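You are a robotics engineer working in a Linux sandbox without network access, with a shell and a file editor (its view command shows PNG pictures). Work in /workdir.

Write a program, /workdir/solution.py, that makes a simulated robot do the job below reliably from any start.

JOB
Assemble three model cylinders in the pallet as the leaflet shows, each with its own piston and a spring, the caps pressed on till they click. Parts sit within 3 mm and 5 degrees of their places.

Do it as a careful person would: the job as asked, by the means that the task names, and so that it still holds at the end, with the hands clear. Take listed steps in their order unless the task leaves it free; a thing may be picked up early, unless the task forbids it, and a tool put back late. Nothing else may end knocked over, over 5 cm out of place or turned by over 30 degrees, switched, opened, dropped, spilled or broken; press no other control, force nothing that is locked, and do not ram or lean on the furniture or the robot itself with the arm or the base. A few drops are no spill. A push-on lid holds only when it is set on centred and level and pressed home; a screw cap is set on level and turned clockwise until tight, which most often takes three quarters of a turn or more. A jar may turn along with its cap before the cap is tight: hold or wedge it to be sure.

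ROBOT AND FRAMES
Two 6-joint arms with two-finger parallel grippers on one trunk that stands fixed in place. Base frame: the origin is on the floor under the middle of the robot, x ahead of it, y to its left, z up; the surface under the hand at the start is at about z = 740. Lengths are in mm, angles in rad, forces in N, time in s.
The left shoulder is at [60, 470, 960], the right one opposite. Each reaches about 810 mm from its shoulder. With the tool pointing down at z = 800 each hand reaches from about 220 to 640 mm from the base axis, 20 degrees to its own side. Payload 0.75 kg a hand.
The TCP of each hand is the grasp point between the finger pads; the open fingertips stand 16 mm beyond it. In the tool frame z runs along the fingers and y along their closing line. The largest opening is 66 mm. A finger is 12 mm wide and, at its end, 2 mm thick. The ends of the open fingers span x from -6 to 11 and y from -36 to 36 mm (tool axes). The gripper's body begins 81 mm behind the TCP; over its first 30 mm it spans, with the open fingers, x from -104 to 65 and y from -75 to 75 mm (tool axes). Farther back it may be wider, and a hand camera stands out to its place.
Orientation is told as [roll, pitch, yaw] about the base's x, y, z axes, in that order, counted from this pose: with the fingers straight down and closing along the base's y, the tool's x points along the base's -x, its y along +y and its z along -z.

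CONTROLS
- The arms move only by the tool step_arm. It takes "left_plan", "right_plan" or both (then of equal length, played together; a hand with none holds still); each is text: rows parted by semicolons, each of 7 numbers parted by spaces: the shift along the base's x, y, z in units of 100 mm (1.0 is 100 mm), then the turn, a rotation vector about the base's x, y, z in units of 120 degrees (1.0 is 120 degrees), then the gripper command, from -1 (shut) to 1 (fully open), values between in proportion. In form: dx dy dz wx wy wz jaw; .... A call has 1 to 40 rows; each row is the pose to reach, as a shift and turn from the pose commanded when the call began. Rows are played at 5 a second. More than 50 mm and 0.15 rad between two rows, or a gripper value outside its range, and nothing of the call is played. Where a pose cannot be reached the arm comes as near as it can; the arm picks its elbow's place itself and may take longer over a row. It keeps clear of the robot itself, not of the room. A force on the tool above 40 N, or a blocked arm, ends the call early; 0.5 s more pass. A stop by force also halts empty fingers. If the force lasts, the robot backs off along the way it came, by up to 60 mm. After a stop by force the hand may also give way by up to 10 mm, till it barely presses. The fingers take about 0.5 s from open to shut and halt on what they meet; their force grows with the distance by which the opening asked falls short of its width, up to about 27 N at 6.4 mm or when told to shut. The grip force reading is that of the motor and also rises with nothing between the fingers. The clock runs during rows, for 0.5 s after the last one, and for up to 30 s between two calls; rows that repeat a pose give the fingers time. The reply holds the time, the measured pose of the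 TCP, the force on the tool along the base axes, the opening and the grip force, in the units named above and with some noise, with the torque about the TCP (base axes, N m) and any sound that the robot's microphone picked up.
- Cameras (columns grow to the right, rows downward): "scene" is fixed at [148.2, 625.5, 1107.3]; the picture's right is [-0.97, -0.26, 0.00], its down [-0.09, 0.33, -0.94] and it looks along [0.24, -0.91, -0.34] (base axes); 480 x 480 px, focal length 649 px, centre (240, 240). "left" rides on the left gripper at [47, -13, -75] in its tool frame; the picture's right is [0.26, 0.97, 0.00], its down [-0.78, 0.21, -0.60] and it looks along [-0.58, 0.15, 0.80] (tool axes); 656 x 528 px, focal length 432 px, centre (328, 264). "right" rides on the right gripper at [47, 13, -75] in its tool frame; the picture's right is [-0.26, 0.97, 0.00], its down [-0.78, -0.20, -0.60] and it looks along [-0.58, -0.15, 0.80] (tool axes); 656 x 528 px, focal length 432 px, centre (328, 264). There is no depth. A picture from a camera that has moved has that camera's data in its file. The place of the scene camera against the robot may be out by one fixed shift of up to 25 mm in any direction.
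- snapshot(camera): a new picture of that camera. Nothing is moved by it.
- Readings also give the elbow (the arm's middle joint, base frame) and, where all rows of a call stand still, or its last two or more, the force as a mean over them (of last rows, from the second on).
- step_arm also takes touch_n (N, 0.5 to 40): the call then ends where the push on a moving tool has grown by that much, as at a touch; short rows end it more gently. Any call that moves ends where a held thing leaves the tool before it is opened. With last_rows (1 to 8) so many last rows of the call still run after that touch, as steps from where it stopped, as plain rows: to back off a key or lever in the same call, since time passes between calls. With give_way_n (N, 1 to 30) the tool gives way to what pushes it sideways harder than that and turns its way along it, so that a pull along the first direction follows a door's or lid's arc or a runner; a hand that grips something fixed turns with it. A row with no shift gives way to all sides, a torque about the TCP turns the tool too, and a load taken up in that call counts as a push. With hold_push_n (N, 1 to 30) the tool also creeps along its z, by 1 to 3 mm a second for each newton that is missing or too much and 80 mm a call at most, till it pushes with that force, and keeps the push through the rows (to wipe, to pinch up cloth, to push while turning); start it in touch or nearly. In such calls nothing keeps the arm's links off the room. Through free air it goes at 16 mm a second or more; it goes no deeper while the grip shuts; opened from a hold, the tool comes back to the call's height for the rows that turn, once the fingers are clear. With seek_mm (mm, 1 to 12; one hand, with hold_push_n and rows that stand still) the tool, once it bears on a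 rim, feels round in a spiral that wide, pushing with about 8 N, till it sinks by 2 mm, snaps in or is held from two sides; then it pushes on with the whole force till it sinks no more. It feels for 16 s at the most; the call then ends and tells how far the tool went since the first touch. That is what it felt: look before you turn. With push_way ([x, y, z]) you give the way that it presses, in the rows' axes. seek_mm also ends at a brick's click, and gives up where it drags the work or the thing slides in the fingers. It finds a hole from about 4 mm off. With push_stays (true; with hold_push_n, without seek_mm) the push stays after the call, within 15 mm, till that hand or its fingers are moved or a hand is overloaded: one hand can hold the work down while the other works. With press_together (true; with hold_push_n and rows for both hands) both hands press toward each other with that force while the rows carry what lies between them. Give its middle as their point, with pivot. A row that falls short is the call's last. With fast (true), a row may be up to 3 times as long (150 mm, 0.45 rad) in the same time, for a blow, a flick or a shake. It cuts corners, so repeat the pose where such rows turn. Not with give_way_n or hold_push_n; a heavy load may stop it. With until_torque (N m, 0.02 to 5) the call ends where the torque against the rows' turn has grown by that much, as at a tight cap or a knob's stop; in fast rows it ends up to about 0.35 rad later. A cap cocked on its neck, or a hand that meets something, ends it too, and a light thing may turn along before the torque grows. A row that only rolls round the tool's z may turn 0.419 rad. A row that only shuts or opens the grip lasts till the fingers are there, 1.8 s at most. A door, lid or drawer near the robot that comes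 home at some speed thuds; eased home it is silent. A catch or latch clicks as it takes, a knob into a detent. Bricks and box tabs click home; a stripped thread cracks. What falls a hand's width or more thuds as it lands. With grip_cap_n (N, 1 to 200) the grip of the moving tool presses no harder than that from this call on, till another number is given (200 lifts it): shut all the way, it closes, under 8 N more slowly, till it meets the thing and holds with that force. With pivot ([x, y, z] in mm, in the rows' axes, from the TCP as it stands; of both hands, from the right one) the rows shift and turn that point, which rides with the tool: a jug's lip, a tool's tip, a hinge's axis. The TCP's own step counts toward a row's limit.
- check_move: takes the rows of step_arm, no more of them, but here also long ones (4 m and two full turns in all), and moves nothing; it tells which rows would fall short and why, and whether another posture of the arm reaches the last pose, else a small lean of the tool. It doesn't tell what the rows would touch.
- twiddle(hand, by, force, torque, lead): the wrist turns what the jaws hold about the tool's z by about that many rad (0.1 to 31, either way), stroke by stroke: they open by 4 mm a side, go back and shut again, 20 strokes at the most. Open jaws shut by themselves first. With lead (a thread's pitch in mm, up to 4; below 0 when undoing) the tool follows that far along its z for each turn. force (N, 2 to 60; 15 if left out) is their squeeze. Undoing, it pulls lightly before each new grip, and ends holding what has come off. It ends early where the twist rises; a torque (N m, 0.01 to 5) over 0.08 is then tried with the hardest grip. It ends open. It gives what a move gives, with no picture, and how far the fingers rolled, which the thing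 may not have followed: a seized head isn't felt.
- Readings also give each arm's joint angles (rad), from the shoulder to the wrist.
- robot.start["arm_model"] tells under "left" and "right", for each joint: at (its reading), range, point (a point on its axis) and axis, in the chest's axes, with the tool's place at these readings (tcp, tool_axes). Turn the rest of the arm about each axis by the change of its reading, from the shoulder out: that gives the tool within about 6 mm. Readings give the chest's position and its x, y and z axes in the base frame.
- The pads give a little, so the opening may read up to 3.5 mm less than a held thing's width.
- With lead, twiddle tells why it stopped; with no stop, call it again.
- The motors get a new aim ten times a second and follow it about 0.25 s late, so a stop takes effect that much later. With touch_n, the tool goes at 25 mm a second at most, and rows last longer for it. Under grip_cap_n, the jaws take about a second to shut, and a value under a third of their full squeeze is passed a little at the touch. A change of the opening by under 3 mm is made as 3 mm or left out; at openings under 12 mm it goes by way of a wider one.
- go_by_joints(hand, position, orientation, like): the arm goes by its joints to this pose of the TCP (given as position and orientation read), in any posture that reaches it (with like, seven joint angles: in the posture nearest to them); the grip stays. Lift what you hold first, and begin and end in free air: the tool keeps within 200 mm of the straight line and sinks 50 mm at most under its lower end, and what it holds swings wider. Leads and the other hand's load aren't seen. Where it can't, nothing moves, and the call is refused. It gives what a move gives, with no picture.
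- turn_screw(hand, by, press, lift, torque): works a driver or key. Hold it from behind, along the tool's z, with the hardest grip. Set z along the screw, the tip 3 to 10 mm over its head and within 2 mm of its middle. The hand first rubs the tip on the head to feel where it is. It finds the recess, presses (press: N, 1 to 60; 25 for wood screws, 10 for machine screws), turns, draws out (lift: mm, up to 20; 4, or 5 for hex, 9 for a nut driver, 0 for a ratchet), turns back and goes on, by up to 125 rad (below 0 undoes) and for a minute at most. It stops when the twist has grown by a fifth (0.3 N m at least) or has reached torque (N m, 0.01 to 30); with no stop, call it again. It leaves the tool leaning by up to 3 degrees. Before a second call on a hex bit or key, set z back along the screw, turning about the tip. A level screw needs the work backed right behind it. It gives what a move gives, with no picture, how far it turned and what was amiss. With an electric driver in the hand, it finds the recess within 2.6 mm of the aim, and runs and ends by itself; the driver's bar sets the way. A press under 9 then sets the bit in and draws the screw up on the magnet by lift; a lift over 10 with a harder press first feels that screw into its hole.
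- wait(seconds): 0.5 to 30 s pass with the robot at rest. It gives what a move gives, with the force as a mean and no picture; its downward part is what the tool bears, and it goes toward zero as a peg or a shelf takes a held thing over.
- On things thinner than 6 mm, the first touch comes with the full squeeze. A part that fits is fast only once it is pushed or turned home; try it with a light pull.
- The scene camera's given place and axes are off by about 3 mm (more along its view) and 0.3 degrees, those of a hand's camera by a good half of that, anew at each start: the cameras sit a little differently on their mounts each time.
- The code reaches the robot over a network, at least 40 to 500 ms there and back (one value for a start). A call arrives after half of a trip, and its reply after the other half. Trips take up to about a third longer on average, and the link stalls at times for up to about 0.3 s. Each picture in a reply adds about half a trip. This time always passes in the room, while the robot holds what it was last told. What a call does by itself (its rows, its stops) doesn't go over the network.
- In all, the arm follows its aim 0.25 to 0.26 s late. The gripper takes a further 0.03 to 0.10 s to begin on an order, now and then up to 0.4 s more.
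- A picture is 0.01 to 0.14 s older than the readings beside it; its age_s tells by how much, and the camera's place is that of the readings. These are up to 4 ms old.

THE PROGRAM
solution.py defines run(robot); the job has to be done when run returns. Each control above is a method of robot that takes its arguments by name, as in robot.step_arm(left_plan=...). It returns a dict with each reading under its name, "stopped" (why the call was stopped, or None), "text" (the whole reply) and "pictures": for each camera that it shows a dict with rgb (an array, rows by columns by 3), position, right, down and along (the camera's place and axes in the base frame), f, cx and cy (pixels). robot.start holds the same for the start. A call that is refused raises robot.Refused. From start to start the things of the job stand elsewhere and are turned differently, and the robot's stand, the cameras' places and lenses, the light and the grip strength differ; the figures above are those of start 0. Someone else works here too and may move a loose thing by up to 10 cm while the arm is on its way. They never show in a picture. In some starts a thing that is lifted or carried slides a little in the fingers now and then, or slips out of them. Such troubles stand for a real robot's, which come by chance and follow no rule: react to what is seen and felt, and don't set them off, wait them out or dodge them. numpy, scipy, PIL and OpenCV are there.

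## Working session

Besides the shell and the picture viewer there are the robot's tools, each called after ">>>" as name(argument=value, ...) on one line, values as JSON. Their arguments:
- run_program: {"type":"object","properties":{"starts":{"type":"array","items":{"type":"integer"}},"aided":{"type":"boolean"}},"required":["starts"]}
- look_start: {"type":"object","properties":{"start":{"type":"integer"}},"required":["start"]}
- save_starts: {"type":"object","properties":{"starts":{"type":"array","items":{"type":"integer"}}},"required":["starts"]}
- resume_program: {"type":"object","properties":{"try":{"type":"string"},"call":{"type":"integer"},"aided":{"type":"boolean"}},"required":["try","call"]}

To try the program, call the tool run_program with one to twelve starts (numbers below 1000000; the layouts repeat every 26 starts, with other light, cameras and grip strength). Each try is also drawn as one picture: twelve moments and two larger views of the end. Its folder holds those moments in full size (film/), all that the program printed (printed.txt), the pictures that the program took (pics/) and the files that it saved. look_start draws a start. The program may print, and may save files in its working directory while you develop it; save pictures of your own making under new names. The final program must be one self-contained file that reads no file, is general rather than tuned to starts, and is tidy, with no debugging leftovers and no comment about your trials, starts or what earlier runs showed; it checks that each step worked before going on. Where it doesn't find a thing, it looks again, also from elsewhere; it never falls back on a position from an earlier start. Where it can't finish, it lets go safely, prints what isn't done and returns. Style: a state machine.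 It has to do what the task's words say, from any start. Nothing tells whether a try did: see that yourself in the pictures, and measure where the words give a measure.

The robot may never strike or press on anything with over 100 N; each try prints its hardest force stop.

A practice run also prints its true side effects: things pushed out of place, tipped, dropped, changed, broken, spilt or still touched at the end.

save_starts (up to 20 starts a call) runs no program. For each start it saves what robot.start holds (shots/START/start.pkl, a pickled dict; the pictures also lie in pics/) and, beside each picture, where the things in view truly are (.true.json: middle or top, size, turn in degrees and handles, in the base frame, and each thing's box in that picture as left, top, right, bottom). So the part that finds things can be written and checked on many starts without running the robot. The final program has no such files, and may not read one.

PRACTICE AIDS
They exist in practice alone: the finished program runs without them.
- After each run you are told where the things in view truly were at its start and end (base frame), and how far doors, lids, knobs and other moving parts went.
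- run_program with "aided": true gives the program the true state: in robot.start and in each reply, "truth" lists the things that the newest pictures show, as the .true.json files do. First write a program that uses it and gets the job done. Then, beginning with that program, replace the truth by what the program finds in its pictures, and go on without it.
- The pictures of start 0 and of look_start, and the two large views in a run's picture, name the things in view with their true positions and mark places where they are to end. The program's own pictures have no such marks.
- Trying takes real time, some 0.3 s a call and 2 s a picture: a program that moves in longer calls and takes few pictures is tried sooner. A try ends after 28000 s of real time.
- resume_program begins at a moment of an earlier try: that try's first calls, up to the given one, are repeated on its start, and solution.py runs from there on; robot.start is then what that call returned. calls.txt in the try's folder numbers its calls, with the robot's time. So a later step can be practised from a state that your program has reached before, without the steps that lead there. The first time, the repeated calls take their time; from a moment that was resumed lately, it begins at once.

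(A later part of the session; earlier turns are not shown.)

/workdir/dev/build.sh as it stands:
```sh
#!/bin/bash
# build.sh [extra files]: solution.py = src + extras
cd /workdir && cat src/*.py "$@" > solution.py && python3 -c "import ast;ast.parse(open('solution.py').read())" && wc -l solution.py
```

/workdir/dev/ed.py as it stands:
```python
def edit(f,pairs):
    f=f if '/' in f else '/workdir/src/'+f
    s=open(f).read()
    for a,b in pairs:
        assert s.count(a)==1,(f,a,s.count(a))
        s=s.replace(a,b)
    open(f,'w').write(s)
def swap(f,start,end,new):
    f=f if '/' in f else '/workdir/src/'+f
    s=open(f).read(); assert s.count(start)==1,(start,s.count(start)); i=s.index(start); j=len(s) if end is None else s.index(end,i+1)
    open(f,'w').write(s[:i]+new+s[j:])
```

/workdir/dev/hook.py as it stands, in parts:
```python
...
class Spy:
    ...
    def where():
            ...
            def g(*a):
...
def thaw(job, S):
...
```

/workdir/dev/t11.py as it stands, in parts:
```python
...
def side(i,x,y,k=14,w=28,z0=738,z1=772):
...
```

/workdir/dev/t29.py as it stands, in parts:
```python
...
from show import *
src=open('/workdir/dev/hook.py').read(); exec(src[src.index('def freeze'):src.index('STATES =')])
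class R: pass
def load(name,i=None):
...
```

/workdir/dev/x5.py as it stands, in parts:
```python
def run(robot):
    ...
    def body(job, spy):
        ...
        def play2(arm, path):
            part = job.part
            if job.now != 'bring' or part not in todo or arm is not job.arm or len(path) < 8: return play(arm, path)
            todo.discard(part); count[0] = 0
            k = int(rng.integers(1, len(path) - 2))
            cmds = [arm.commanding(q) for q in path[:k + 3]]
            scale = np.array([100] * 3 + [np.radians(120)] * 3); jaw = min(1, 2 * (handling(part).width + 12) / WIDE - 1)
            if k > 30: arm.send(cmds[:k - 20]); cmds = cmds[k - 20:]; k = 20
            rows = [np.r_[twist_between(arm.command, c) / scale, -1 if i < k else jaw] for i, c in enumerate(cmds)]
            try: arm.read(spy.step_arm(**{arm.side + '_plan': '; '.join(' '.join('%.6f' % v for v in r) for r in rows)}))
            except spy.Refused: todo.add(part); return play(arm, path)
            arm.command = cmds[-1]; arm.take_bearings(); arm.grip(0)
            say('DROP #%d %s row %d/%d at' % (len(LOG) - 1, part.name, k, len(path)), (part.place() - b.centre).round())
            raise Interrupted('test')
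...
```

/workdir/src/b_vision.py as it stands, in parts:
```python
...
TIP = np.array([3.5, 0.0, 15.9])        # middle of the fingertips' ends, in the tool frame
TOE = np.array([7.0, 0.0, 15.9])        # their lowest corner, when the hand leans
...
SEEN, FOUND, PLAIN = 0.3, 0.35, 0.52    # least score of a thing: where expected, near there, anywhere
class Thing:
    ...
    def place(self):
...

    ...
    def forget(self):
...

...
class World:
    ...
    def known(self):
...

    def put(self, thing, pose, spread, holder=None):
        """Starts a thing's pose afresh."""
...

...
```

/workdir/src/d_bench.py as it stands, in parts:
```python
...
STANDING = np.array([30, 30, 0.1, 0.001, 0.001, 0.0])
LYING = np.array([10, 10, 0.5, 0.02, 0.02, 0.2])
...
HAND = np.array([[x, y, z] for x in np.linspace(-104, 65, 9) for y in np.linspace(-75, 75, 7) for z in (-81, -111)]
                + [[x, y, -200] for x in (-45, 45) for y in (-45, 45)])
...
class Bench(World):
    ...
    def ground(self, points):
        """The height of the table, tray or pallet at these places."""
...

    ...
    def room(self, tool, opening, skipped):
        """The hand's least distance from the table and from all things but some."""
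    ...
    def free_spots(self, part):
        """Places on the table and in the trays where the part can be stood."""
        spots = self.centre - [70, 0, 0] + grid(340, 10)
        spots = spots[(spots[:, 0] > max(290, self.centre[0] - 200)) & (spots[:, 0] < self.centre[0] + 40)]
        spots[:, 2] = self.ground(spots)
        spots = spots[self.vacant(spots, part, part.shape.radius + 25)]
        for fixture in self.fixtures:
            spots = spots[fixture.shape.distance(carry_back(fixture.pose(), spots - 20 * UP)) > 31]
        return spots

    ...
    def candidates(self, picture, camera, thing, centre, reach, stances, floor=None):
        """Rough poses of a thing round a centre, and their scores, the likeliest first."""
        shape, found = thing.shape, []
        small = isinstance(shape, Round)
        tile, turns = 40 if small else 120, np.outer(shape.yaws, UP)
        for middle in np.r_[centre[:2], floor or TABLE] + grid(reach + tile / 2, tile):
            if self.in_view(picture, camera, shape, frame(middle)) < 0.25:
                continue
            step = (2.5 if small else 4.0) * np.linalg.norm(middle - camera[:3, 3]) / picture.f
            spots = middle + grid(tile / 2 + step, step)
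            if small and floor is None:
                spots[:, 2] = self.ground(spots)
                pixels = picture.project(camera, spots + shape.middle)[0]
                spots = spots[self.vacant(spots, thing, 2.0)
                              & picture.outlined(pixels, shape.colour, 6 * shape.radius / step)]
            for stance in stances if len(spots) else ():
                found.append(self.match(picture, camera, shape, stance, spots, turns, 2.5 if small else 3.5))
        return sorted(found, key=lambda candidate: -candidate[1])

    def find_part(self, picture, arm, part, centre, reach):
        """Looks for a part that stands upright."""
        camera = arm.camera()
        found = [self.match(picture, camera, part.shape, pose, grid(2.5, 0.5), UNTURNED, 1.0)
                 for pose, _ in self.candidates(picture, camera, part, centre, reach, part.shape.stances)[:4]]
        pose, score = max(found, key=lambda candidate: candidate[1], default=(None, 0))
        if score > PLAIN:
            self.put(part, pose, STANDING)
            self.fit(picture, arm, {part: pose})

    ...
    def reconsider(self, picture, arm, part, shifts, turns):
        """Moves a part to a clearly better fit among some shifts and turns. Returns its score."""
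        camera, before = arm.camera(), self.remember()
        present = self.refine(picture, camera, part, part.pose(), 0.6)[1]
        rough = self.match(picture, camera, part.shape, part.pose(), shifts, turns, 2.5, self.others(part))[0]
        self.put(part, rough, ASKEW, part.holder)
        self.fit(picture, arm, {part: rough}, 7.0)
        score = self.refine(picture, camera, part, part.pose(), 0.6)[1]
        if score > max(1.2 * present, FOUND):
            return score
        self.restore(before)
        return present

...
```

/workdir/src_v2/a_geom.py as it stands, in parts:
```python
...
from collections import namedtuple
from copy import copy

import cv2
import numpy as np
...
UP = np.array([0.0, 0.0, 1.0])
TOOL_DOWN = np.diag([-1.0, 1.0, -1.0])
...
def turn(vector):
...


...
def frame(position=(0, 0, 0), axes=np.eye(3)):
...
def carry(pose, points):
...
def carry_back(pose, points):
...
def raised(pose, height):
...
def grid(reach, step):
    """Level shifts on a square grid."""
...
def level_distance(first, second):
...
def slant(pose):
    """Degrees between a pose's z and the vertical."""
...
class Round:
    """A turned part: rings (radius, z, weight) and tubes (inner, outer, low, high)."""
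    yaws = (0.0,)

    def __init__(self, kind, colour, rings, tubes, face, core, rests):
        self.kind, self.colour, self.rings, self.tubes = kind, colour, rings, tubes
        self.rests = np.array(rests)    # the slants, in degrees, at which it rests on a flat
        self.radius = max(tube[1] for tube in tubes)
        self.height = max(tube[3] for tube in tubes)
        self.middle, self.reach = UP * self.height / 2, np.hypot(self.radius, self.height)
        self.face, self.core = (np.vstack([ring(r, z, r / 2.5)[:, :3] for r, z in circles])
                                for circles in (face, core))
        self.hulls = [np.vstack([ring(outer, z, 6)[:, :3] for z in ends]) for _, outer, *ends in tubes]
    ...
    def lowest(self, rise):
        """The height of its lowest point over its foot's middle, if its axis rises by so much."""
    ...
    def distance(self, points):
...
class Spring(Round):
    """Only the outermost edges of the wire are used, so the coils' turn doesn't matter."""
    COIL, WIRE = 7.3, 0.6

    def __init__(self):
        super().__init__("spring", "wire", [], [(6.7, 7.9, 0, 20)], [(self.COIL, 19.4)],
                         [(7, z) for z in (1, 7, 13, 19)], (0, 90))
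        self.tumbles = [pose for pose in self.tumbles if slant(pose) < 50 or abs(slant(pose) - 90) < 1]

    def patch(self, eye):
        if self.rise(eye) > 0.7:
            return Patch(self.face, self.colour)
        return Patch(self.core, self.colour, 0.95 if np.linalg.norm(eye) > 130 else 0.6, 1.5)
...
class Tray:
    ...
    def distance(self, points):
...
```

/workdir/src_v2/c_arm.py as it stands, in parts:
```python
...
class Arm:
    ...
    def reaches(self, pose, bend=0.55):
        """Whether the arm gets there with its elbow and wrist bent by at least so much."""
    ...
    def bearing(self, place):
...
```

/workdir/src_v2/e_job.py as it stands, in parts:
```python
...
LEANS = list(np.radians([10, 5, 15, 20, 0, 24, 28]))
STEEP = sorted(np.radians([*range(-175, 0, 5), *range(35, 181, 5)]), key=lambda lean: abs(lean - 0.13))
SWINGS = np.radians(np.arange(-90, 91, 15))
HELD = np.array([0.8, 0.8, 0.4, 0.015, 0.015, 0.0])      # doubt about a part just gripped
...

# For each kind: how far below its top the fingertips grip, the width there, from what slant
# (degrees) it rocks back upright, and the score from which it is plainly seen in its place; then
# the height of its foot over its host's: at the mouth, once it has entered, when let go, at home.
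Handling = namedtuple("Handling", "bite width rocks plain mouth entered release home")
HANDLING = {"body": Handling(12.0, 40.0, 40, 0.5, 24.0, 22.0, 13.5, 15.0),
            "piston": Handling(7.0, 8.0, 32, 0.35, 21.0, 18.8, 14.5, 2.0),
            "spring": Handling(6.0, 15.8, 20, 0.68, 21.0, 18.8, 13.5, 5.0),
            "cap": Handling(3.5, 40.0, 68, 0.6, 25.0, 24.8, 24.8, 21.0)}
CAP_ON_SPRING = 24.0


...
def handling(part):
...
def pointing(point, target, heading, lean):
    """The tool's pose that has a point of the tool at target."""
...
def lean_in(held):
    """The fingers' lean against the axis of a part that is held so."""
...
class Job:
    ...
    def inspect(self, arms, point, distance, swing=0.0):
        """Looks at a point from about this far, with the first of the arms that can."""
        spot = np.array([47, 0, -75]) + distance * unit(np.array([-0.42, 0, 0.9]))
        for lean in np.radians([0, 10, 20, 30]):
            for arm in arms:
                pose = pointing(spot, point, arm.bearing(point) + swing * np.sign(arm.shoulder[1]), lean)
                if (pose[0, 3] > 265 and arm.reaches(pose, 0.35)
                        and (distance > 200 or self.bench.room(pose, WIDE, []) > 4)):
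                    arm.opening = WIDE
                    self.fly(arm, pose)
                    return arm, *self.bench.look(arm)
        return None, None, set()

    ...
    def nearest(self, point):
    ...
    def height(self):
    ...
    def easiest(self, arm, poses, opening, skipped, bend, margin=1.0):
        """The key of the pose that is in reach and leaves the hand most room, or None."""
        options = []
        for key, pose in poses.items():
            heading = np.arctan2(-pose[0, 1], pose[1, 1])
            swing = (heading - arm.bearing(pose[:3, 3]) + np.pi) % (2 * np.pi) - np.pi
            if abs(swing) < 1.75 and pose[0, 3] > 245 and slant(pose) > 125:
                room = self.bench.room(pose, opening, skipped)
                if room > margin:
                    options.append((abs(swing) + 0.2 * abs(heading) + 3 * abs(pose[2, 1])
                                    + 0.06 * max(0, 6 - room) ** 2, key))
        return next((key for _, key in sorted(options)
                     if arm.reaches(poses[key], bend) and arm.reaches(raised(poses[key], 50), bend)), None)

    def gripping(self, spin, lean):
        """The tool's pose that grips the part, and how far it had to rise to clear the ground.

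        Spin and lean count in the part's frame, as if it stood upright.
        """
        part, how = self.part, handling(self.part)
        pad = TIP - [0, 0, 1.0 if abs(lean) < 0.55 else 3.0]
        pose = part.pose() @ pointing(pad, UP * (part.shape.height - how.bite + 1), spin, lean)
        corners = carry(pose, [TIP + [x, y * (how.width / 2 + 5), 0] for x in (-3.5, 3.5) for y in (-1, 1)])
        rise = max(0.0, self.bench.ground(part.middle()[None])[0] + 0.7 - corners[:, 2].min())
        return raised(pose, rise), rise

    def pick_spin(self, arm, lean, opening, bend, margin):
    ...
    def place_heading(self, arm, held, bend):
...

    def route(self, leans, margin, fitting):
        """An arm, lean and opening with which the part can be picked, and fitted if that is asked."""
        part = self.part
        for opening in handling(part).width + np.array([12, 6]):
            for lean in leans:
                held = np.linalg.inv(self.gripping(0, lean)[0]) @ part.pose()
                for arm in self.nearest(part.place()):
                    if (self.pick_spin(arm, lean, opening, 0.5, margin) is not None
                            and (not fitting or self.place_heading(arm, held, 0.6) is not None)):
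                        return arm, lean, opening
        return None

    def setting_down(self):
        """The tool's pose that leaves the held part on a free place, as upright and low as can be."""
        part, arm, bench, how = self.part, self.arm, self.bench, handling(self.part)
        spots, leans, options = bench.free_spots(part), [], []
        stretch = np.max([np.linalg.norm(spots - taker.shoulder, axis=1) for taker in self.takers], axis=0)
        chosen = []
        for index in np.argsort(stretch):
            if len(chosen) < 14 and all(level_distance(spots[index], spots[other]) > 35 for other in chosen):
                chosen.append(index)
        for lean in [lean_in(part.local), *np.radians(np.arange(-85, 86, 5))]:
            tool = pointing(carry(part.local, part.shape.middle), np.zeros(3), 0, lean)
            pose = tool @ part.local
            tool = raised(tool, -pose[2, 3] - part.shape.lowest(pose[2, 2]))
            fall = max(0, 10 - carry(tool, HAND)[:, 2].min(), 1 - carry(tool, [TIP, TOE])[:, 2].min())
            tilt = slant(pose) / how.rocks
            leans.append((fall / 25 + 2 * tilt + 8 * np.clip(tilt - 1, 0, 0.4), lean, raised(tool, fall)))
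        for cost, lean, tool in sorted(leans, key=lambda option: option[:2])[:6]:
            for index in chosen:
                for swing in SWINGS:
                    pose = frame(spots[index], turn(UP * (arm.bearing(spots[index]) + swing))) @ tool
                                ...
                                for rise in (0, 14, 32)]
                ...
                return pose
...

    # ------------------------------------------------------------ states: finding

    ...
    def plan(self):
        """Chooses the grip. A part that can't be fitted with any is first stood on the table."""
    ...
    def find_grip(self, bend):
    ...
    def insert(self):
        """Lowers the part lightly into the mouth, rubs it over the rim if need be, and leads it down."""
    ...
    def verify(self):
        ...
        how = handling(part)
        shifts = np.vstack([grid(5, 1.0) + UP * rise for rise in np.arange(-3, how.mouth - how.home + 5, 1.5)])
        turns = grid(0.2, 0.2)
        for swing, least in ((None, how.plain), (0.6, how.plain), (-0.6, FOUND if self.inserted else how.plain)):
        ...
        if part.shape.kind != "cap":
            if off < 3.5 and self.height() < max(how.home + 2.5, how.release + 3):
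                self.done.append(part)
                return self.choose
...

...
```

```bash
cd /workdir && cat > /tmp/e1.py <<'E'
import sys; sys.path.insert(0,'/workdir/dev')
from ed import *
edit('d_bench.py',[("if score > max(1.2 * present, FOUND):","if min(score, 0.85) > max(1.2 * present, FOUND):")])
edit('a_geom.py',[("from copy import copy\n","from copy import copy\nfrom itertools import product\n"),
("""    yaws = (0.0,)

    def __init__(self, kind""","""    yaws, ends = (0.0,), [frame()]      # ends: the poses that map it onto itself

    def __init__(self, kind"""),
("""    COIL, WIRE = 7.3, 0.6
""","""    COIL, WIRE = 7.3, 0.6
    ends = [frame(), frame(UP * 20, TOOL_DOWN)]
""")])
edit('e_job.py',[
("""        for lean in np.radians([0, 10, 20, 30]):
            for arm in arms:""","""        for lean in np.radians([0, 10, 20, 30, -15, -30]):
            for arm in arms:"""),
("if (pose[0, 3] > 265 and arm.reaches(pose, 0.35)","if (pose[0, 3] > 265 + 90 * min(lean, 0) and arm.reaches(pose, 0.35)"),
("pose[0, 3] > 245 and slant(pose) > 125:\n                room = self.bench.room(pose, opening, skipped)\n",
 "pose[0, 3] > 220 and slant(pose) > 125:\n                room = self.bench.room(pose, opening, skipped) - 12 * abs(pose[2, 1])\n"),
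("y * (how.width / 2 + 5), 0]","y * (how.width / 2 + 8.5), 0]"),
("*np.radians(np.arange(-85, 86, 5))]:","*np.radians(np.arange(-50, 86, 5))]:"),
("""        shifts = np.vstack([grid(5, 1.0) + UP * rise for rise in np.arange(-3, how.mouth - how.home + 5, 1.5)])
""","""        rises = np.arange(-3, how.mouth - how.home + 5, 1.5)
        shifts = np.vstack([grid(5 if self.height() + rise > how.mouth - 5 else 1, 1.0) + UP * rise for rise in rises])
"""),
("if off < 3.5 and self.height() < max(how.home + 2.5, how.release + 3):\n","if off < 8 and self.height() < max(how.home + 2.5, how.release + 3):\n"),
])
swap('e_job.py','    def route(self','    def setting_down','''    def route(self, leans, margin, fitting):
        """An arm, lean and opening with which the part can be picked, and fitted if that is asked."""
        part, pose = self.part, self.part.pose()
        ends = part.shape.ends if slant(pose) > 60 else [frame()]
        for opening, lean, end in product(handling(part).width + np.array([12, 6]), leans, ends):
            part.local = pose @ end
            held = np.linalg.inv(self.gripping(0, lean)[0]) @ part.pose()
            for arm in self.nearest(part.place()):
                if (self.pick_spin(arm, lean, opening, 0.5, margin) is not None
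                        and (not fitting or self.place_heading(arm, held, 0.6) is not None)):
                    return arm, lean, opening
        part.local = pose
        return None

''')
E
python3 /tmp/e1.py; cat > dev/t35.py <<'E'
"""plan + set-down for random lying/tumbled parts"""
from t29 import *
name,idx,kind,N=sys.argv[1],int(sys.argv[2]),sys.argv[3],int(sys.argv[4]); tilt=float(sys.argv[5])
r,job,S=load(name); rng=np.random.default_rng(int(sys.argv[6]) if len(sys.argv)>6 else 0); b=job.bench
for n in range(N):
    thaw(job,S[idx]); part=next(p for p in job.hosts if p.shape.kind==kind and p not in job.done); job.part=part; job.setbacks=0; part.forget()
    while True:
        spot=b.centre+[rng.uniform(-190,40),rng.uniform(-330,330),0]; spot[2]=b.ground(spot[None])[0]
        axes=turn(UP*rng.uniform(0,6.28))@turn([0,np.radians(tilt),0]); pose=frame(spot+np.r_[-axes[:2]@part.shape.middle,-part.shape.lowest(axes[2,2])],axes)
        pts=carry(pose,np.vstack(part.shape.hulls))
        if spot[0]>225 and all(t.shape.distance(carry_back(t.pose(),pts)).min()>-0.01 for t in b.known()): break
    b.put(part,pose,LYING); txt='%s az %4.0f:'%((spot-[0,b.centre[1],0]).round(),np.degrees(np.arctan2(axes[1,2],axes[0,2]))); t0=time.time()
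    for rnd in range(4):
        try: job.plan()
        except Unfinished as e: txt+=' UNFINISHED'; break
        job.find_grip(.5); g,rise=job.gripping(job.spin,job.lean); txt+=' | %s lean %.0f op%.0f roll %.0f rise %.1f'%(job.arm.side[0],np.degrees(job.lean),job.opening,np.degrees(g[2,1]),rise)
        if not job.takers: txt+=' FIT'; break
        job.taken_at=g; b.put(part,job.arm.pose()@np.linalg.inv(g)@part.pose(),HELD,job.arm); d=job.setting_down(); p=d@part.local
        low=p[2,3]+part.shape.lowest(p[2,2])-b.ground(p[None,:3,3])[0]
        txt+=' -> %s tilt %.0f fall %.0f'%('BACK' if d is g else '',slant(p),low)
        m=carry(p,part.shape.middle); gr=b.ground(m[None])[0]
        if slant(p)<handling(part).rocks: b.put(part,frame(np.r_[m[:2],gr]),STANDING)
        else:
            tl=np.radians(part.shape.rests[1:][abs(part.shape.rests[1:]-slant(p)).argmin()]); axes=turn(UP*np.arctan2(p[1,2],p[0,2]))@turn([0,tl,0]); b.put(part,frame(np.r_[m[:2],gr]+np.r_[-axes[:2]@part.shape.middle,-part.shape.lowest(axes[2,2])],axes),LYING)
    print(txt,'%.0fs'%(time.time()-t0))
E
cd dev && python3 t35.py 019_start16 282 spring 24 90
```

```text
[405. 208. 745.] az    1: | l lean -40 op28 roll 2 rise 0.0 ->  tilt 0 fall 0 | l lean 15 op28 roll 0 rise 0.0 FIT 2s
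[230. 240. 740.] az -165: | l lean 55 op28 roll 3 rise 0.0 ->  tilt 0 fall 0 | r lean 10 op28 roll 0 rise 0.0 FIT 2s
[258. -51. 740.] az   10: | r lean 70 op28 roll -2 rise 0.0 ->  tilt 15 fall 0 | l lean 15 op28 roll 0 rise 0.0 FIT 3s
[301. 257. 745.] az  -24: | l lean 55 op28 roll 2 rise 0.0 ->  tilt 0 fall 0 | r lean 10 op28 roll 0 rise 0.0 FIT 8s
[272.  47. 740.] az  116: | r lean -60 op28 roll 2 rise 0.0 -> BACK tilt 90 fall 0 | r lean -60 op28 roll 2 rise 0.0 -> BACK tilt 90 fall 0 | r lean -60 op28 roll 2 rise 0.0 -> BACK tilt 90 fall 0 | r lean -60 op28 roll 2 rise 0.0 -> BACK tilt 90 fall 0 15s
[245. 248. 740.] az   21: | l lean -40 op28 roll -3 rise 0.0 ->  tilt 0 fall 0 | l lean 15 op28 roll 0 rise 0.0 FIT 2s
[ 267. -231.  740.] az  162: | r lean 60 op28 roll -2 rise 0.0 ->  tilt 5 fall 0 | l lean 15 op28 roll 0 rise 0.0 FIT 3s
[ 373. -178.  745.] az   19: | r lean -80 op28 roll -0 rise 0.0 -> BACK tilt 90 fall 0 | r lean -80 op28 roll -0 rise 0.0 -> BACK tilt 90 fall 0 | r lean -80 op28 roll -0 rise 0.0 -> BACK tilt 90 fall -0 | r lean -80 op28 roll -0 rise 0.0 -> BACK tilt 90 fall 0 16s
[ 283. -199.  740.] az   33: | r lean -100 op22 roll 0 rise 0.0 -> BACK tilt 90 fall -0 | r lean -100 op22 roll 0 rise 0.0 -> BACK tilt 90 fall 0 | r lean -100 op22 roll 0 rise 0.0 -> BACK tilt 90 fall 0 | r lean -100 op22 roll 0 rise 0.0 -> BACK tilt 90 fall 0 26s
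[ 323. -133.  740.] az -118: | r lean 70 op28 roll 1 rise 0.0 ->  tilt 15 fall 0 | l lean 15 op28 roll 0 rise 0.0 FIT 2s
[235. 292. 740.] az  131: | l lean 60 op22 roll -14 rise 1.1 ->  tilt 5 fall 0 | l lean 15 op28 roll 0 rise 0.0 FIT 3s
[291. 300. 740.] az  180: | l lean -80 op28 roll 2 rise 0.0 ->  tilt 0 fall 99 | l lean 15 op28 roll 0 rise 0.0 FIT 2s
[287.  79. 740.] az   -2: | r lean 60 op28 roll -3 rise 0.0 ->  tilt 5 fall 0 | l lean 15 op28 roll 0 rise 0.0 FIT 2s
[304.  19. 740.] az  -77: | r lean 60 op28 roll 2 rise 0.0 ->  tilt 5 fall 0 | l lean 15 op28 roll 0 rise 0.0 FIT 2s
[285. 155. 740.] az -104: | l lean -40 op28 roll -2 rise 0.0 ->  tilt 0 fall 0 | l lean 15 op28 roll 0 rise 0.0 FIT 5s
[403. 309. 745.] az    5: | l lean -40 op28 roll 2 rise 0.0 ->  tilt 0 fall 0 | l lean 15 op28 roll 0 rise 0.0 FIT 1s
[388. 318. 745.] az  -16: | l lean 75 op22 roll 1 rise 0.0 ->  tilt 15 fall 0 | l lean 15 op28 roll 0 rise 0.0 FIT 5s
[374. 280. 745.] az   96: | l lean 55 op28 roll -2 rise 0.0 ->  tilt 0 fall 0 | r lean 10 op28 roll 0 rise 0.0 FIT 2s
[313. -38. 740.] az  -25: | r lean -80 op28 roll -3 rise 0.0 -> BACK tilt 90 fall 0 | r lean -80 op28 roll -3 rise 0.0 -> BACK tilt 90 fall 0 | r lean -80 op28 roll -3 rise 0.0 -> BACK tilt 90 fall 0 | r lean -80 op28 roll -3 rise 0.0 -> BACK tilt 90 fall 0 13s
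[269. -46. 740.] az  -12: | r lean 65 op28 roll -3 rise 0.0 ->  tilt 10 fall 0 | l lean 15 op28 roll 0 rise 0.0 FIT 2s
[ 319. -159.  745.] az   87: | r lean -40 op28 roll 2 rise 0.0 -> BACK tilt 90 fall 5 | r lean -40 op28 roll 2 rise 0.0 -> BACK tilt 90 fall 5 | r lean -40 op28 roll 2 rise 0.0 -> BACK tilt 90 fall 5 | r lean -40 op28 roll 2 rise 0.0 -> BACK tilt 90 fall 5 25s
[256.  57. 740.] az -161: | r lean 65 op28 roll -2 rise 0.0 ->  tilt 10 fall 0 | l lean 15 op28 roll 0 rise 0.0 FIT 2s
[326. 230. 745.] az   52: | l lean -40 op28 roll -3 rise 0.0 ->  tilt 0 fall -0 | l lean 15 op28 roll 0 rise 0.0 FIT 1s
[283. 271. 740.] az   15: | l lean -90 op28 roll 3 rise 0.0 ->  tilt 0 fall 116 | l lean 15 op28 roll 0 rise 0.0 FIT 3s
```

```bash
cd /workdir/dev && cat > /tmp/t.py <<'E'
import sys; sys.path.insert(0,'/workdir/dev')
from t29 import *
for name in ('019_start16','019_start15','019_start17','019_start18'):
  r,job,S=load(name); idx=[i for i in S if S[i]['part'] and 'spring' in S[i]['part']][0]; thaw(job,S[idx]); b=job.bench; part=job.part; print(name,b.centre.round())
  spots=b.free_spots(part); spots=spots[::5]
  for side,arm in job.arms.items():
    out=[]
    for lean in (-45,-35,-25,-15,45,55):
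        n=[0,0]
        for k,rise in enumerate((0,14)):
          for s in spots:
            if np.linalg.norm(s-arm.shoulder)>620: continue
            for sw in SWINGS[::2]:
                pose=pointing(TIP,s+UP*(14+rise),arm.bearing(s)+sw,np.radians(lean))
                if b.room(pose,22,[part])>2 and arm.reaches(pose,.45): n[k]+=1; break
        out.append((lean,*n))
    print(side,len(spots),out)
E
python3 /tmp/t.py
```

```text
019_start16 [ 379. -137.  740.]
left 20 [(-45, 1, 10), (-35, 17, 20), (-25, 20, 20), (-15, 20, 20), (45, 19, 19), (55, 14, 15)]
right 20 [(-45, 0, 0), (-35, 0, 0), (-25, 0, 0), (-15, 0, 0), (45, 0, 0), (55, 0, 0)]
019_start15 [ 371. -203.  740.]
left 22 [(-45, 1, 6), (-35, 11, 11), (-25, 14, 14), (-15, 16, 16), (45, 16, 16), (55, 9, 9)]
right 22 [(-45, 0, 2), (-35, 4, 5), (-25, 5, 8), (-15, 10, 10), (45, 9, 10), (55, 1, 6)]
019_start17 [483. -88. 740.]
left 144 [(-45, 4, 38), (-35, 55, 63), (-25, 68, 69), (-15, 69, 69), (45, 69, 69), (55, 49, 69)]
right 144 [(-45, 0, 63), (-35, 68, 74), (-25, 91, 91), (-15, 91, 91), (45, 91, 91), (55, 71, 91)]
019_start18 [ 428. -204.  740.]
left 71 [(-45, 4, 11), (-35, 22, 23), (-25, 25, 26), (-15, 26, 26), (45, 26, 26), (55, 22, 26)]
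right 71 [(-45, 0, 19), (-35, 30, 41), (-25, 46, 47), (-15, 47, 47), (45, 47, 47), (55, 15, 41)]
```

```bash
cd /workdir && python3 - <<'E'
import json,glob,numpy as np,collections
D=collections.defaultdict(list)
for s in range(26):
    T={}
    for f in glob.glob('shots/%d/pics/*.true.json'%s):
        j=json.load(open(f)); j=j if isinstance(j,list) else j.get('things',j)
        for t in j: T[t['name']]=t
    if not T: continue
    p=[t for n,t in T.items() if 'pallet' in n]
    if not p: continue
    c=np.array(p[0].get('centre',p[0].get('top')))
    for n,t in T.items():
        if not any(k in n for k in ('spring','cap','piston','body')): D[n].append(np.r_[np.array(t.get('centre',t.get('top')))-[c[0],c[1],740],t.get('size',[0,0,0])[:3]])
for n,v in D.items(): v=np.array(v); print(n,len(v),v.min(0).round(),v.max(0).round())
E
ls runs/019_start16 runs/019_start16/film
```

```text
assembly pallet 26 [  0.   0.  12. 224. 100.  24.] [  0.   0.  12. 224. 100.  24.]
upper coils 25 [ -45. -304.   19.    0.    0.    0.] [ -18. -190.   19.    0.    0.    0.]
leaflet 7 [203. -27. 133. 420. 193. 265.] [267.  22. 133. 420. 193. 265.]
blue parts tray 21 [-14. 241.   6. 185. 150.  12.] [  3. 245.   6. 185. 150.  12.]
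green parts tray 6 [ -10. -247.    9.  185.  150.   19.] [  -5. -245.    9.  185.  150.   19.]
orange t-shirt 2 [124. 531.  40.   0.   0.   0.] [124. 531.  40.   0.   0.   0.]
shirt basket 2 [122. 535.  25. 270. 225.  50.] [122. 535.  25. 270. 225.  50.]
runs/019_start16:
calls.txt
film
film.png
log.pkl
log.txt
looks.pkl
pics
printed.txt
saves.pkl
solution.py

runs/019_start16/film:
00_0s.png
01_77s.png
02_122s.png
03_208s.png
04_343s.png
05_495s.png
06_769s.png
07_1021s.png
08_1284s.png
09_1588s.png
10_1858s.png
11_2221s.png
```

View /workdir/start0/pics/000_scene.png

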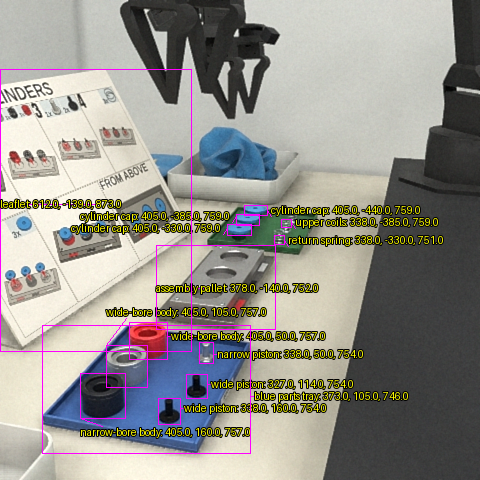

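```bash
cd /workdir && cat > /tmp/e1.py <<'E'
import sys; sys.path.insert(0,'/workdir/dev')
from ed import *
edit('e_job.py',[("abs(lean - 0.13))","abs(lean - 0.33))")])
swap('e_job.py','# For each kind: how far','CAP_ON_SPRING = 24','''# For each kind: how far below its top the fingertips grip, the width there, from what slant
# (degrees) and height it rocks back upright, and the score from which it is plainly seen in its
# place; then the height of its foot over its host's: at the mouth, once it has entered, when let
# go, and at home.
Handling = namedtuple("Handling", "bite width rocks drop plain mouth entered release home")
HANDLING = {"body": Handling(12.0, 40.0, 40, 20, 0.5, 24.0, 22.0, 13.5, 15.0),
            "piston": Handling(7.0, 8.0, 32, 20, 0.35, 21.0, 18.8, 14.5, 2.0),
            "spring": Handling(6.0, 15.8, 21, 16, 0.68, 21.0, 18.8, 13.5, 5.0),
            "cap": Handling(3.5, 40.0, 72, 60, 0.6, 25.0, 24.8, 24.8, 21.0)}
''')
swap('e_job.py','    def setting_down','    # ------------------------------------------------------------ states: finding','''    def lettings(self):
        """Tool poses over the origin from which the held part comes upright, or else lies still."""
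        part, how, upright, flat = self.part, handling(self.part), [], []
        for lean in [lean_in(part.local), *np.radians(np.arange(-85, 86, 5))]:
            tool = pointing(carry(part.local, part.shape.middle), np.zeros(3), 0, lean)
            pose = tool @ part.local
            tool = raised(tool, -pose[2, 3] - part.shape.lowest(pose[2, 2]))
            least = max(0, 10 - carry(tool, HAND)[:, 2].min(), 1 - carry(tool, [TIP, TOE])[:, 2].min())
            for fall in least + np.array([0, 14, 32]):
                if slant(pose) < how.rocks and fall < how.drop:
                    upright.append((fall / 15 + 2 * slant(pose) / how.rocks, raised(tool, fall)))
                flat.append((20 + fall + abs(slant(pose) - part.shape.rests[1:]).min(), raised(tool, fall)))
        return sorted(upright, key=itemgetter(0))[:12] + sorted(flat, key=itemgetter(0))[:3]

    def setting_down(self):
        """The tool's pose that leaves the held part on a free place, as upright and low as can be."""
        part, arm, bench = self.part, self.arm, self.bench
        spots, chosen = bench.free_spots(part), []
        stretch = np.max([np.linalg.norm(spots - taker.shoulder, axis=1) for taker in self.takers], axis=0)
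        for index in np.argsort(stretch):
            if len(chosen) < 14 and all(level_distance(spots[index], spots[other]) > 35 for other in chosen):
                chosen.append(index)
        options = [(cost + stretch[index] / 100 + 0.3 * abs(swing),
                    frame(spots[index], turn(UP * (arm.bearing(spots[index]) + swing))) @ tool)
                   for (cost, tool), index, swing in product(self.lettings(), chosen, SWINGS)]
        for _, pose in sorted(options, key=itemgetter(0)):
            if bench.room(pose, handling(part).width + 6, [part]) > 2 and arm.reaches(pose, 0.45):
                return pose
        return self.taken_at

''')
edit('a_geom.py',[("from itertools import product\n","from itertools import product\nfrom operator import itemgetter\n")])
edit('d_bench.py',[("""        spots = self.centre - [70, 0, 0] + grid(340, 10)
        spots = spots[(spots[:, 0] > max(290, self.centre[0] - 200)) & (spots[:, 0] < self.centre[0] + 40)]
""","""        spots = self.centre + grid(400, 10)
        x, y = (spots - self.centre).T[:2]
        spots = spots[(spots[:, 0] > 280) & (x > -200) & (x < np.where(np.abs(y) < 345, 40, -45))]
"""),("key=lambda candidate: candidate[1], default","key=itemgetter(1), default"),("sorted(found, key=lambda candidate: -candidate[1])","sorted(found, key=itemgetter(1), reverse=True)")])
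E
python3 /tmp/e1.py; cd dev;  python3 t35.py 019_start16 282 spring 24 90 | cut -c1-200
```

```text
[405. 208. 745.] az    1: | l lean -40 op28 roll 2 rise 0.0 ->  tilt 0 fall 0 | l lean 15 op28 roll 0 rise 0.0 FIT 2s
[230. 240. 740.] az -165: | l lean 55 op28 roll 3 rise 0.0 ->  tilt 10 fall 0 | l lean 15 op28 roll 0 rise 0.0 FIT 2s
[258. -51. 740.] az   10: | r lean 70 op28 roll -2 rise 0.0 ->  tilt 10 fall 0 | r lean 10 op28 roll 0 rise 0.0 FIT 2s
[301. 257. 745.] az  -24: | l lean 55 op28 roll 2 rise 0.0 ->  tilt 10 fall 0 | l lean 15 op28 roll 0 rise 0.0 FIT 5s
[272.  47. 740.] az  116: | r lean -60 op28 roll 2 rise 0.0 ->  tilt 15 fall 3 | r lean 10 op28 roll 0 rise 0.0 FIT 2s
[245. 248. 740.] az   21: | l lean 55 op28 roll 3 rise 0.0 ->  tilt 10 fall 0 | l lean 15 op28 roll 0 rise 0.0 FIT 2s
[ 267. -231.  740.] az  162: | r lean 60 op28 roll -2 rise 0.0 ->  tilt 0 fall 1 | r lean 10 op28 roll 0 rise 0.0 FIT 2s
[ 373. -178.  745.] az   19: | r lean -80 op28 roll -0 rise 0.0 ->  tilt 90 fall 0 | r lean 55 op28 roll -3 rise 0.0 ->  tilt 0 fall 0 | r lean 10 op28 roll 0 rise 0.0 FIT 3s
[ 283. -199.  740.] az   33: | r lean -100 op22 roll 0 rise 0.0 ->  tilt 90 fall 0 | r lean 65 op28 roll -12 rise 0.4 ->  tilt 5 fall 1 | r lean 10 op28 roll 0 rise 0.0 FIT 5s
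[ 323. -133.  740.] az -118: | r lean 70 op28 roll 1 rise 0.0 ->  tilt 10 fall 0 | r lean 10 op28 roll 0 rise 0.0 FIT 1s
[235. 292. 740.] az  131: | l lean 60 op22 roll -14 rise 1.1 ->  tilt 15 fall 0 | l lean 15 op28 roll 0 rise 0.0 FIT 4s
[291. 300. 740.] az  180: | l lean -80 op28 roll 2 rise 0.0 ->  tilt 90 fall 0 | l lean 55 op28 roll -2 rise 0.0 ->  tilt 10 fall 0 | l lean 15 op28 roll 0 rise 0.0 FIT 3s
[287.  79. 740.] az   -2: | r lean 60 op28 roll -3 rise 0.0 ->  tilt 0 fall 1 | r lean 10 op28 roll 0 rise 0.0 FIT 1s
[304.  19. 740.] az  -77: | r lean 60 op28 roll 2 rise 0.0 ->  tilt 0 fall 1 | r lean 10 op28 roll 0 rise 0.0 FIT 1s
[285. 155. 740.] az -104: | l lean -40 op28 roll -2 rise 0.0 ->  tilt 0 fall 0 | l lean 15 op28 roll 0 rise 0.0 FIT 5s
[403. 309. 745.] az    5: | l lean -40 op28 roll 2 rise 0.0 ->  tilt 0 fall 0 | l lean 15 op28 roll 0 rise 0.0 FIT 1s
[388. 318. 745.] az  -16: | l lean 75 op22 roll 1 rise 0.0 ->  tilt 15 fall 0 | l lean 15 op28 roll 0 rise 0.0 FIT 4s
[374. 280. 745.] az   96: | l lean 55 op28 roll -2 rise 0.0 ->  tilt 10 fall 0 | l lean 15 op28 roll 0 rise 0.0 FIT 2s
[313. -38. 740.] az  -25: | r lean -80 op28 roll -3 rise 0.0 ->  tilt 90 fall 0 | r lean 55 op28 roll -3 rise 0.0 ->  tilt 0 fall 0 | r lean 10 op28 roll 0 rise 0.0 FIT 3s
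[269. -46. 740.] az  -12: | r lean 65 op28 roll -3 rise 0.0 ->  tilt 5 fall 1 | r lean 10 op28 roll 0 rise 0.0 FIT 1s
[ 319. -159.  745.] az   87: | r lean 60 op28 roll -13 rise 0.6 ->  tilt 0 fall 1 | r lean 10 op28 roll 0 rise 0.0 FIT 5s
[256.  57. 740.] az -161: | r lean 65 op28 roll -2 rise 0.0 ->  tilt 5 fall 1 | r lean 10 op28 roll 0 rise 0.0 FIT 1s
[326. 230. 745.] az   52: | l lean 75 op28 roll -17 rise 1.4 ->  tilt 15 fall 0 | l lean 15 op28 roll 0 rise 0.0 FIT 3s
[283. 271. 740.] az   15: | l lean -90 op28 roll 3 rise 0.0 ->  tilt 90 fall 0 | l lean 50 op28 roll -1 rise 0.0 ->  tilt 5 fall 0 | l lean 15 op28 roll 0 rise 0.0 FIT 3s
```

```bash
cd /workdir/dev; sed -i 's/^name,idx,kind,N=.*/name,kind,N=sys.argv[1],sys.argv[3],int(sys.argv[4]); tilt=float(sys.argv[5])/; s/^for n in range(N):/idx=[i for i in S if S[i]["part"] and kind in S[i]["part"] and S[i]["state"]=="plan"][int(sys.argv[2])]\nfor n in range(N):/' t35.py; sed -i "s/ op%.0f roll %.0f rise %.1f'%(job.arm.side\[0\],np.degrees(job.lean),job.opening,np.degrees(g\[2,1\]),rise)/ %.1f'%(job.arm.side[0],np.degrees(job.lean),rise)/; s/ lean %.0f/%.0f/; s/ tilt %.0f fall %.0f/t%.0f f%.0f/" t35.py
(python3 t35.py 019_start16 0 cap 8 180; python3 t35.py 019_start17 0 cap 8 180 1;  python3 t35.py 019_start15 0 piston 8 110 1) > /tmp/a.txt & (python3 t35.py 019_start15 0 body 8 90; python3 t35.py 019_start18 0 body 5 180 2;  python3 t35.py 019_start18 0 spring 8 90 3) > /tmp/b.txt; wait; cat /tmp/a.txt /tmp/b.txt | cut -c1-150
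```

```text
[405. 208. 745.] az    1: | l155 2.4 -> t70 f58 | l15 0.0 FIT 2s
[230. 240. 740.] az -165: | l145 2.7 -> t70 f40 | r10 0.0 FIT 2s
[258. -51. 740.] az   10: | r155 2.4 -> t70 f58 | r10 0.0 FIT 2s
[272.  47. 740.] az  116: | r145 2.7 -> t70 f40 | r10 0.0 FIT 2s
[245. 248. 740.] az   21: | l140 2.7 -> t70 f31 | r10 0.0 FIT 2s
[ 267. -231.  740.] az  162: | r150 2.5 -> t70 f49 | r10 0.0 FIT 2s
[ 373. -178.  745.] az   19: | r160 2.2 -> t180 f0 | r150 2.5 -> t70 f49 | r10 0.0 FIT 4s
[ 323. -133.  740.] az -118: | r160 2.2 -> t180 f0 | r150 2.5 -> t70 f49 | r10 0.0 FIT 4s
[299. 167. 740.] az -166: | l145 2.7 -> t70 f26 | l20 0.0 FIT 2s
[369. 190. 740.] az  109: | l140 2.7 -> t70 f17 | l20 0.0 FIT 2s
[ 340. -157.  740.] az  -90: | r140 2.7 -> t70 f17 | r10 0.0 FIT 1s
[357. -10. 740.] az   -7: | r140 2.7 -> t70 f17 | r10 0.0 FIT 1s
[ 357. -224.  740.] az  -11: | r140 2.7 -> t70 f17 | r10 0.0 FIT 2s
[302.  19. 740.] az  165: | r150 2.5 -> t70 f35 | r10 0.0 FIT 1s
[307.  93. 740.] az  -53: | l150 2.5 -> t70 f35 | l20 0.0 FIT 2s
[410.   7. 740.] az  -89: | r160 2.2 -> t180 f0 | r140 2.7 -> t70 f17 | r10 0.0 FIT 3s
[299. 297. 745.] az   52: | l-80 1.6 -> t110 f0 | l-90 0.0 -> t110 f0 | l-90 0.0 -> t110 f0 | l-90 0.0 -> t110 f-0 7s
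[ 399. -124.  740.] az  152: | r-90 0.0 -> t110 f0 | r-70 0.0 -> t25 f4 | r10 0.0 FIT 2s
[257. 190. 740.] az  109: | r120 1.6 -> t110 f0 | r110 0.0 -> t110 f0 | r110 0.0 -> t110 f0 | r110 0.0 -> t110 f0 4s
[ 228. -157.  740.] az  -90: UNFINISHED 5s
[246. -10. 740.] az   -7: | r90 0.0 -> t30 f14 | r10 0.0 FIT 1s
[402. 148. 740.] az -165: | r-70 0.0 -> t25 f4 | r10 0.0 FIT 2s
[ 245. -224.  740.] az  -11: | r85 0.0 -> t25 f14 | r10 0.0 FIT 1s
[ 300. -254.  745.] az -136: | r-105 0.0 -> t110 f0 | r-110 0.0 -> t110 f0 | r-110 0.0 -> t110 f0 | r-110 0.0 -> t110 f0 5s
[396. 208. 745.] az    1: | l95 0.0 -> t35 f14 | r10 0.0 FIT 2s
[250. -51. 740.] az   10: | r55 0.0 -> t10 f0 | r10 0.0 FIT 1s
[264.  47. 740.] az  116: | r95 0.0 -> t40 f-0 | r10 0.0 FIT 1s
[236. 248. 740.] az   21: | l55 0.0 -> t15 f-0 | l28 0.0 FIT 2s
[ 259. -231.  740.] az  162: | r-95 0.0 -> t90 f0 | r-95 0.0 -> t90 f0 | r-95 0.0 -> t90 f0 | r-95 0.0 -> t90 f0 5s
[ 315. -133.  740.] az -118: | r-80 0.0 -> t35 f0 | r10 0.0 FIT 1s
[227. 292. 740.] az  131: | r130 0.0 -> t90 f0 | r100 0.0 -> t40 f14 | r10 0.0 FIT 3s
[283. 300. 740.] az  180: | l-80 0.0 -> t40 f14 | l28 0.0 FIT 3s
[ 298. -133.  740.] az  -67: | r145 0.0 -> t180 f0 | r140 0.0 -> t180 f0 | r140 0.0 -> t180 f0 | r140 0.0 -> t180 f0 5s
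[259.  66. 740.] az  -98: | r145 0.0 -> t180 f0 | r140 0.0 -> t180 f0 | r140 0.0 -> t180 f0 | r140 0.0 -> t180 f0 6s
[ 281. -294.  740.] az   99: | r140 0.0 -> t180 f0 | r140 0.0 -> t180 f0 | r140 0.0 -> t180 f0 | r140 0.0 -> t180 f0 4s
[337. 112. 740.] az  152: | r145 0.0 -> t180 f0 | r140 0.0 -> t180 f0 | r140 0.0 -> t180 f0 | r140 0.0 -> t180 f0 5s
[384. 309. 745.] az -114: | l145 0.0 -> t180 f0 | l145 0.0 -> t180 f0 | l145 0.0 -> t180 f0 | l145 0.0 -> t180 f0 4s
[ 258. -174.  740.] az  -72: | r-45 0.0 -> t0 f5 | r10 0.0 FIT 1s
[ 372. -268.  745.] az  156: | r-55 1.6 -> t10 f3 | r10 0.0 FIT 2s
[264. -72. 740.] az -174: | r70 0.0 -> t10 f0 | r10 0.0 FIT 2s
[337.  57. 740.] az  -95: | r55 0.0 -> t0 f-0 | r10 0.0 FIT 1s
[ 398. -137.  745.] az    1: | r65 0.0 -> t5 f1 | r10 0.0 FIT 4s
[ 324. -270.  740.] az -122: | r-60 0.0 -> t15 f3 | r10 0.0 FIT 2s
[306. 160. 740.] az -100: | r70 0.0 -> t10 f0 | r10 0.0 FIT 2s
[288. 218. 740.] az -123: | l-40 0.0 -> t0 f0 | r28 0.0 FIT 3s
```

```bash
cd /workdir && cat > /tmp/e1.py <<'E'
import sys; sys.path.insert(0,'/workdir/dev')
from ed import *
edit('e_job.py',[("Handling(12.0, 40.0, 40, 20,","Handling(12.0, 40.0, 46, 20,"),("Handling(7.0, 8.0, 32, 20,","Handling(7.0, 8.0, 38, 20,"),
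("""Tool poses over the origin from which the held part comes upright, or else lies still.\"\"\"
        part, how, upright, flat = self.part, handling(self.part), [], []
""","""Costs and tool poses over the origin from which the held part comes upright.

        Failing that it is laid down, turned another way each time, to be gripped better.
        \"\"\"
        part, how, upright, flat = self.part, handling(self.part), [], []
        rests, spun = part.shape.rests[1:], frame(axes=turn(UP * 1.4 * (self.setbacks % 3 - 1)))
"""),
("flat.append((20 + fall + abs(slant(pose) - part.shape.rests[1:]).min(), raised(tool, fall)))","flat.append((fall + min(abs(slant(pose) - rests) + rests / 4), spun @ raised(tool, fall)))")])
E
python3 /tmp/e1.py; cd dev; sed -i 's/for rnd in range(4)/for rnd in range(5)/' t35.py; (python3 t35.py 019_start15 0 piston 10 110 1; python3 t35.py 019_start16 0 piston 6 104 2) > /tmp/a.txt & (python3 t35.py 019_start15 0 body 8 90; python3 t35.py 019_start18 0 body 5 180 2) > /tmp/b.txt; wait; cat /tmp/a.txt /tmp/b.txt | cut -c1-170
```

```text
[299. 297. 745.] az   52: | l-80 1.6 -> t35 f17 | l24 0.0 FIT 4s
[ 399. -124.  740.] az  152: | r-90 0.0 -> t110 f0 | r-70 0.0 -> t25 f4 | r10 0.0 FIT 3s
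[257. 190. 740.] az  109: | r120 1.6 -> t110 f0 | r110 0.0 -> t110 f0 | r-70 0.0 -> t25 f4 | r10 0.0 FIT 4s
[ 228. -157.  740.] az  -90: UNFINISHED 5s
[246. -10. 740.] az   -7: | r90 0.0 -> t30 f14 | r10 0.0 FIT 1s
[402. 148. 740.] az -165: | r-70 0.0 -> t25 f4 | r10 0.0 FIT 2s
[ 245. -224.  740.] az  -11: | r85 0.0 -> t35 f0 | r10 0.0 FIT 1s
[ 300. -254.  745.] az -136: | r-105 0.0 -> t110 f0 | r-110 0.0 -> t110 f0 | r75 0.0 -> t25 f0 | r10 0.0 FIT 5s
[ 318. -158.  745.] az  -58: | r80 0.0 -> t30 f0 | r10 0.0 FIT 1s
[298.   7. 740.] az  -89: | r-65 0.0 -> t25 f0 | r10 0.0 FIT 1s
[ 250. -133.  740.] az  -67: | r-55 0.0 -> t15 f0 | r10 0.0 FIT 1s
[ 233. -294.  740.] az   99: | r100 3.0 -> t110 f0 | r85 1.5 -> t35 f0 | r10 0.0 FIT 4s
[289. 112. 740.] az  152: | r120 0.0 -> t110 f0 | r95 0.0 -> t35 f14 | r10 0.0 FIT 2s
[335. 309. 745.] az -114: | l70 0.0 -> t25 f0 | l15 0.0 FIT 1s
[ 280. -206.  740.] az  124: | r120 0.0 -> t110 f0 | r95 0.0 -> t35 f14 | r10 0.0 FIT 4s
[263. 280. 740.] az  169: | l-115 0.0 -> t110 f-0 | l-105 0.0 -> t110 f0 | l-105 0.0 -> t110 f0 | l-60 0.0 -> t25 f-0 | l15 0.0 FIT 4s
[396. 208. 745.] az    1: | l95 0.0 -> t40 f-0 | r10 0.0 FIT 3s
[250. -51. 740.] az   10: | r55 0.0 -> t10 f0 | r10 0.0 FIT 1s
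[264.  47. 740.] az  116: | r95 0.0 -> t45 f0 | r10 0.0 FIT 2s
[236. 248. 740.] az   21: | l55 0.0 -> t15 f-0 | l28 0.0 FIT 2s
[ 259. -231.  740.] az  162: | r-95 0.0 -> t45 f8 | r10 0.0 FIT 1s
[ 315. -133.  740.] az -118: | r-80 0.0 -> t40 f0 | r10 0.0 FIT 1s
[227. 292. 740.] az  131: | r130 0.0 -> t90 f0 | r100 0.0 -> t45 f0 | r10 0.0 FIT 3s
[283. 300. 740.] az  180: | l-80 0.0 -> t45 f0 | l28 0.0 FIT 2s
[ 298. -133.  740.] az  -67: | r145 0.0 -> t90 f0 | r50 0.0 -> t0 f0 | r10 0.0 FIT 2s
[259.  66. 740.] az  -98: | r145 0.0 -> t90 f0 | r50 0.0 -> t0 f0 | r10 0.0 FIT 2s
[ 281. -294.  740.] az   99: | r140 0.0 -> t90 f0 | r50 0.0 -> t0 f0 | r10 0.0 FIT 2s
[337. 112. 740.] az  152: | r145 0.0 -> t90 f0 | r50 0.0 -> t0 f0 | r10 0.0 FIT 2s
[384. 309. 745.] az -114: | l145 0.0 -> t90 f0 | l55 0.0 -> t0 f0 | l10 0.0 -> t0 f0 | r10 0.0 FIT 4s
```

```bash
cd /workdir && sed -i 's/k = int(rng.integers(1, len(path) - 2))/k = int(rng.integers(max(1, len(path) - LATE), len(path) - 2))/; s/^SALT, LIMIT, COUNTS = .*/SALT, LIMIT, COUNTS, LATE = 0, 20, (2, 3, 3, 3), 7/' dev/x5.py && dev/build.sh dev/hook.py dev/x5.py
```

```text
2051 solution.py
```

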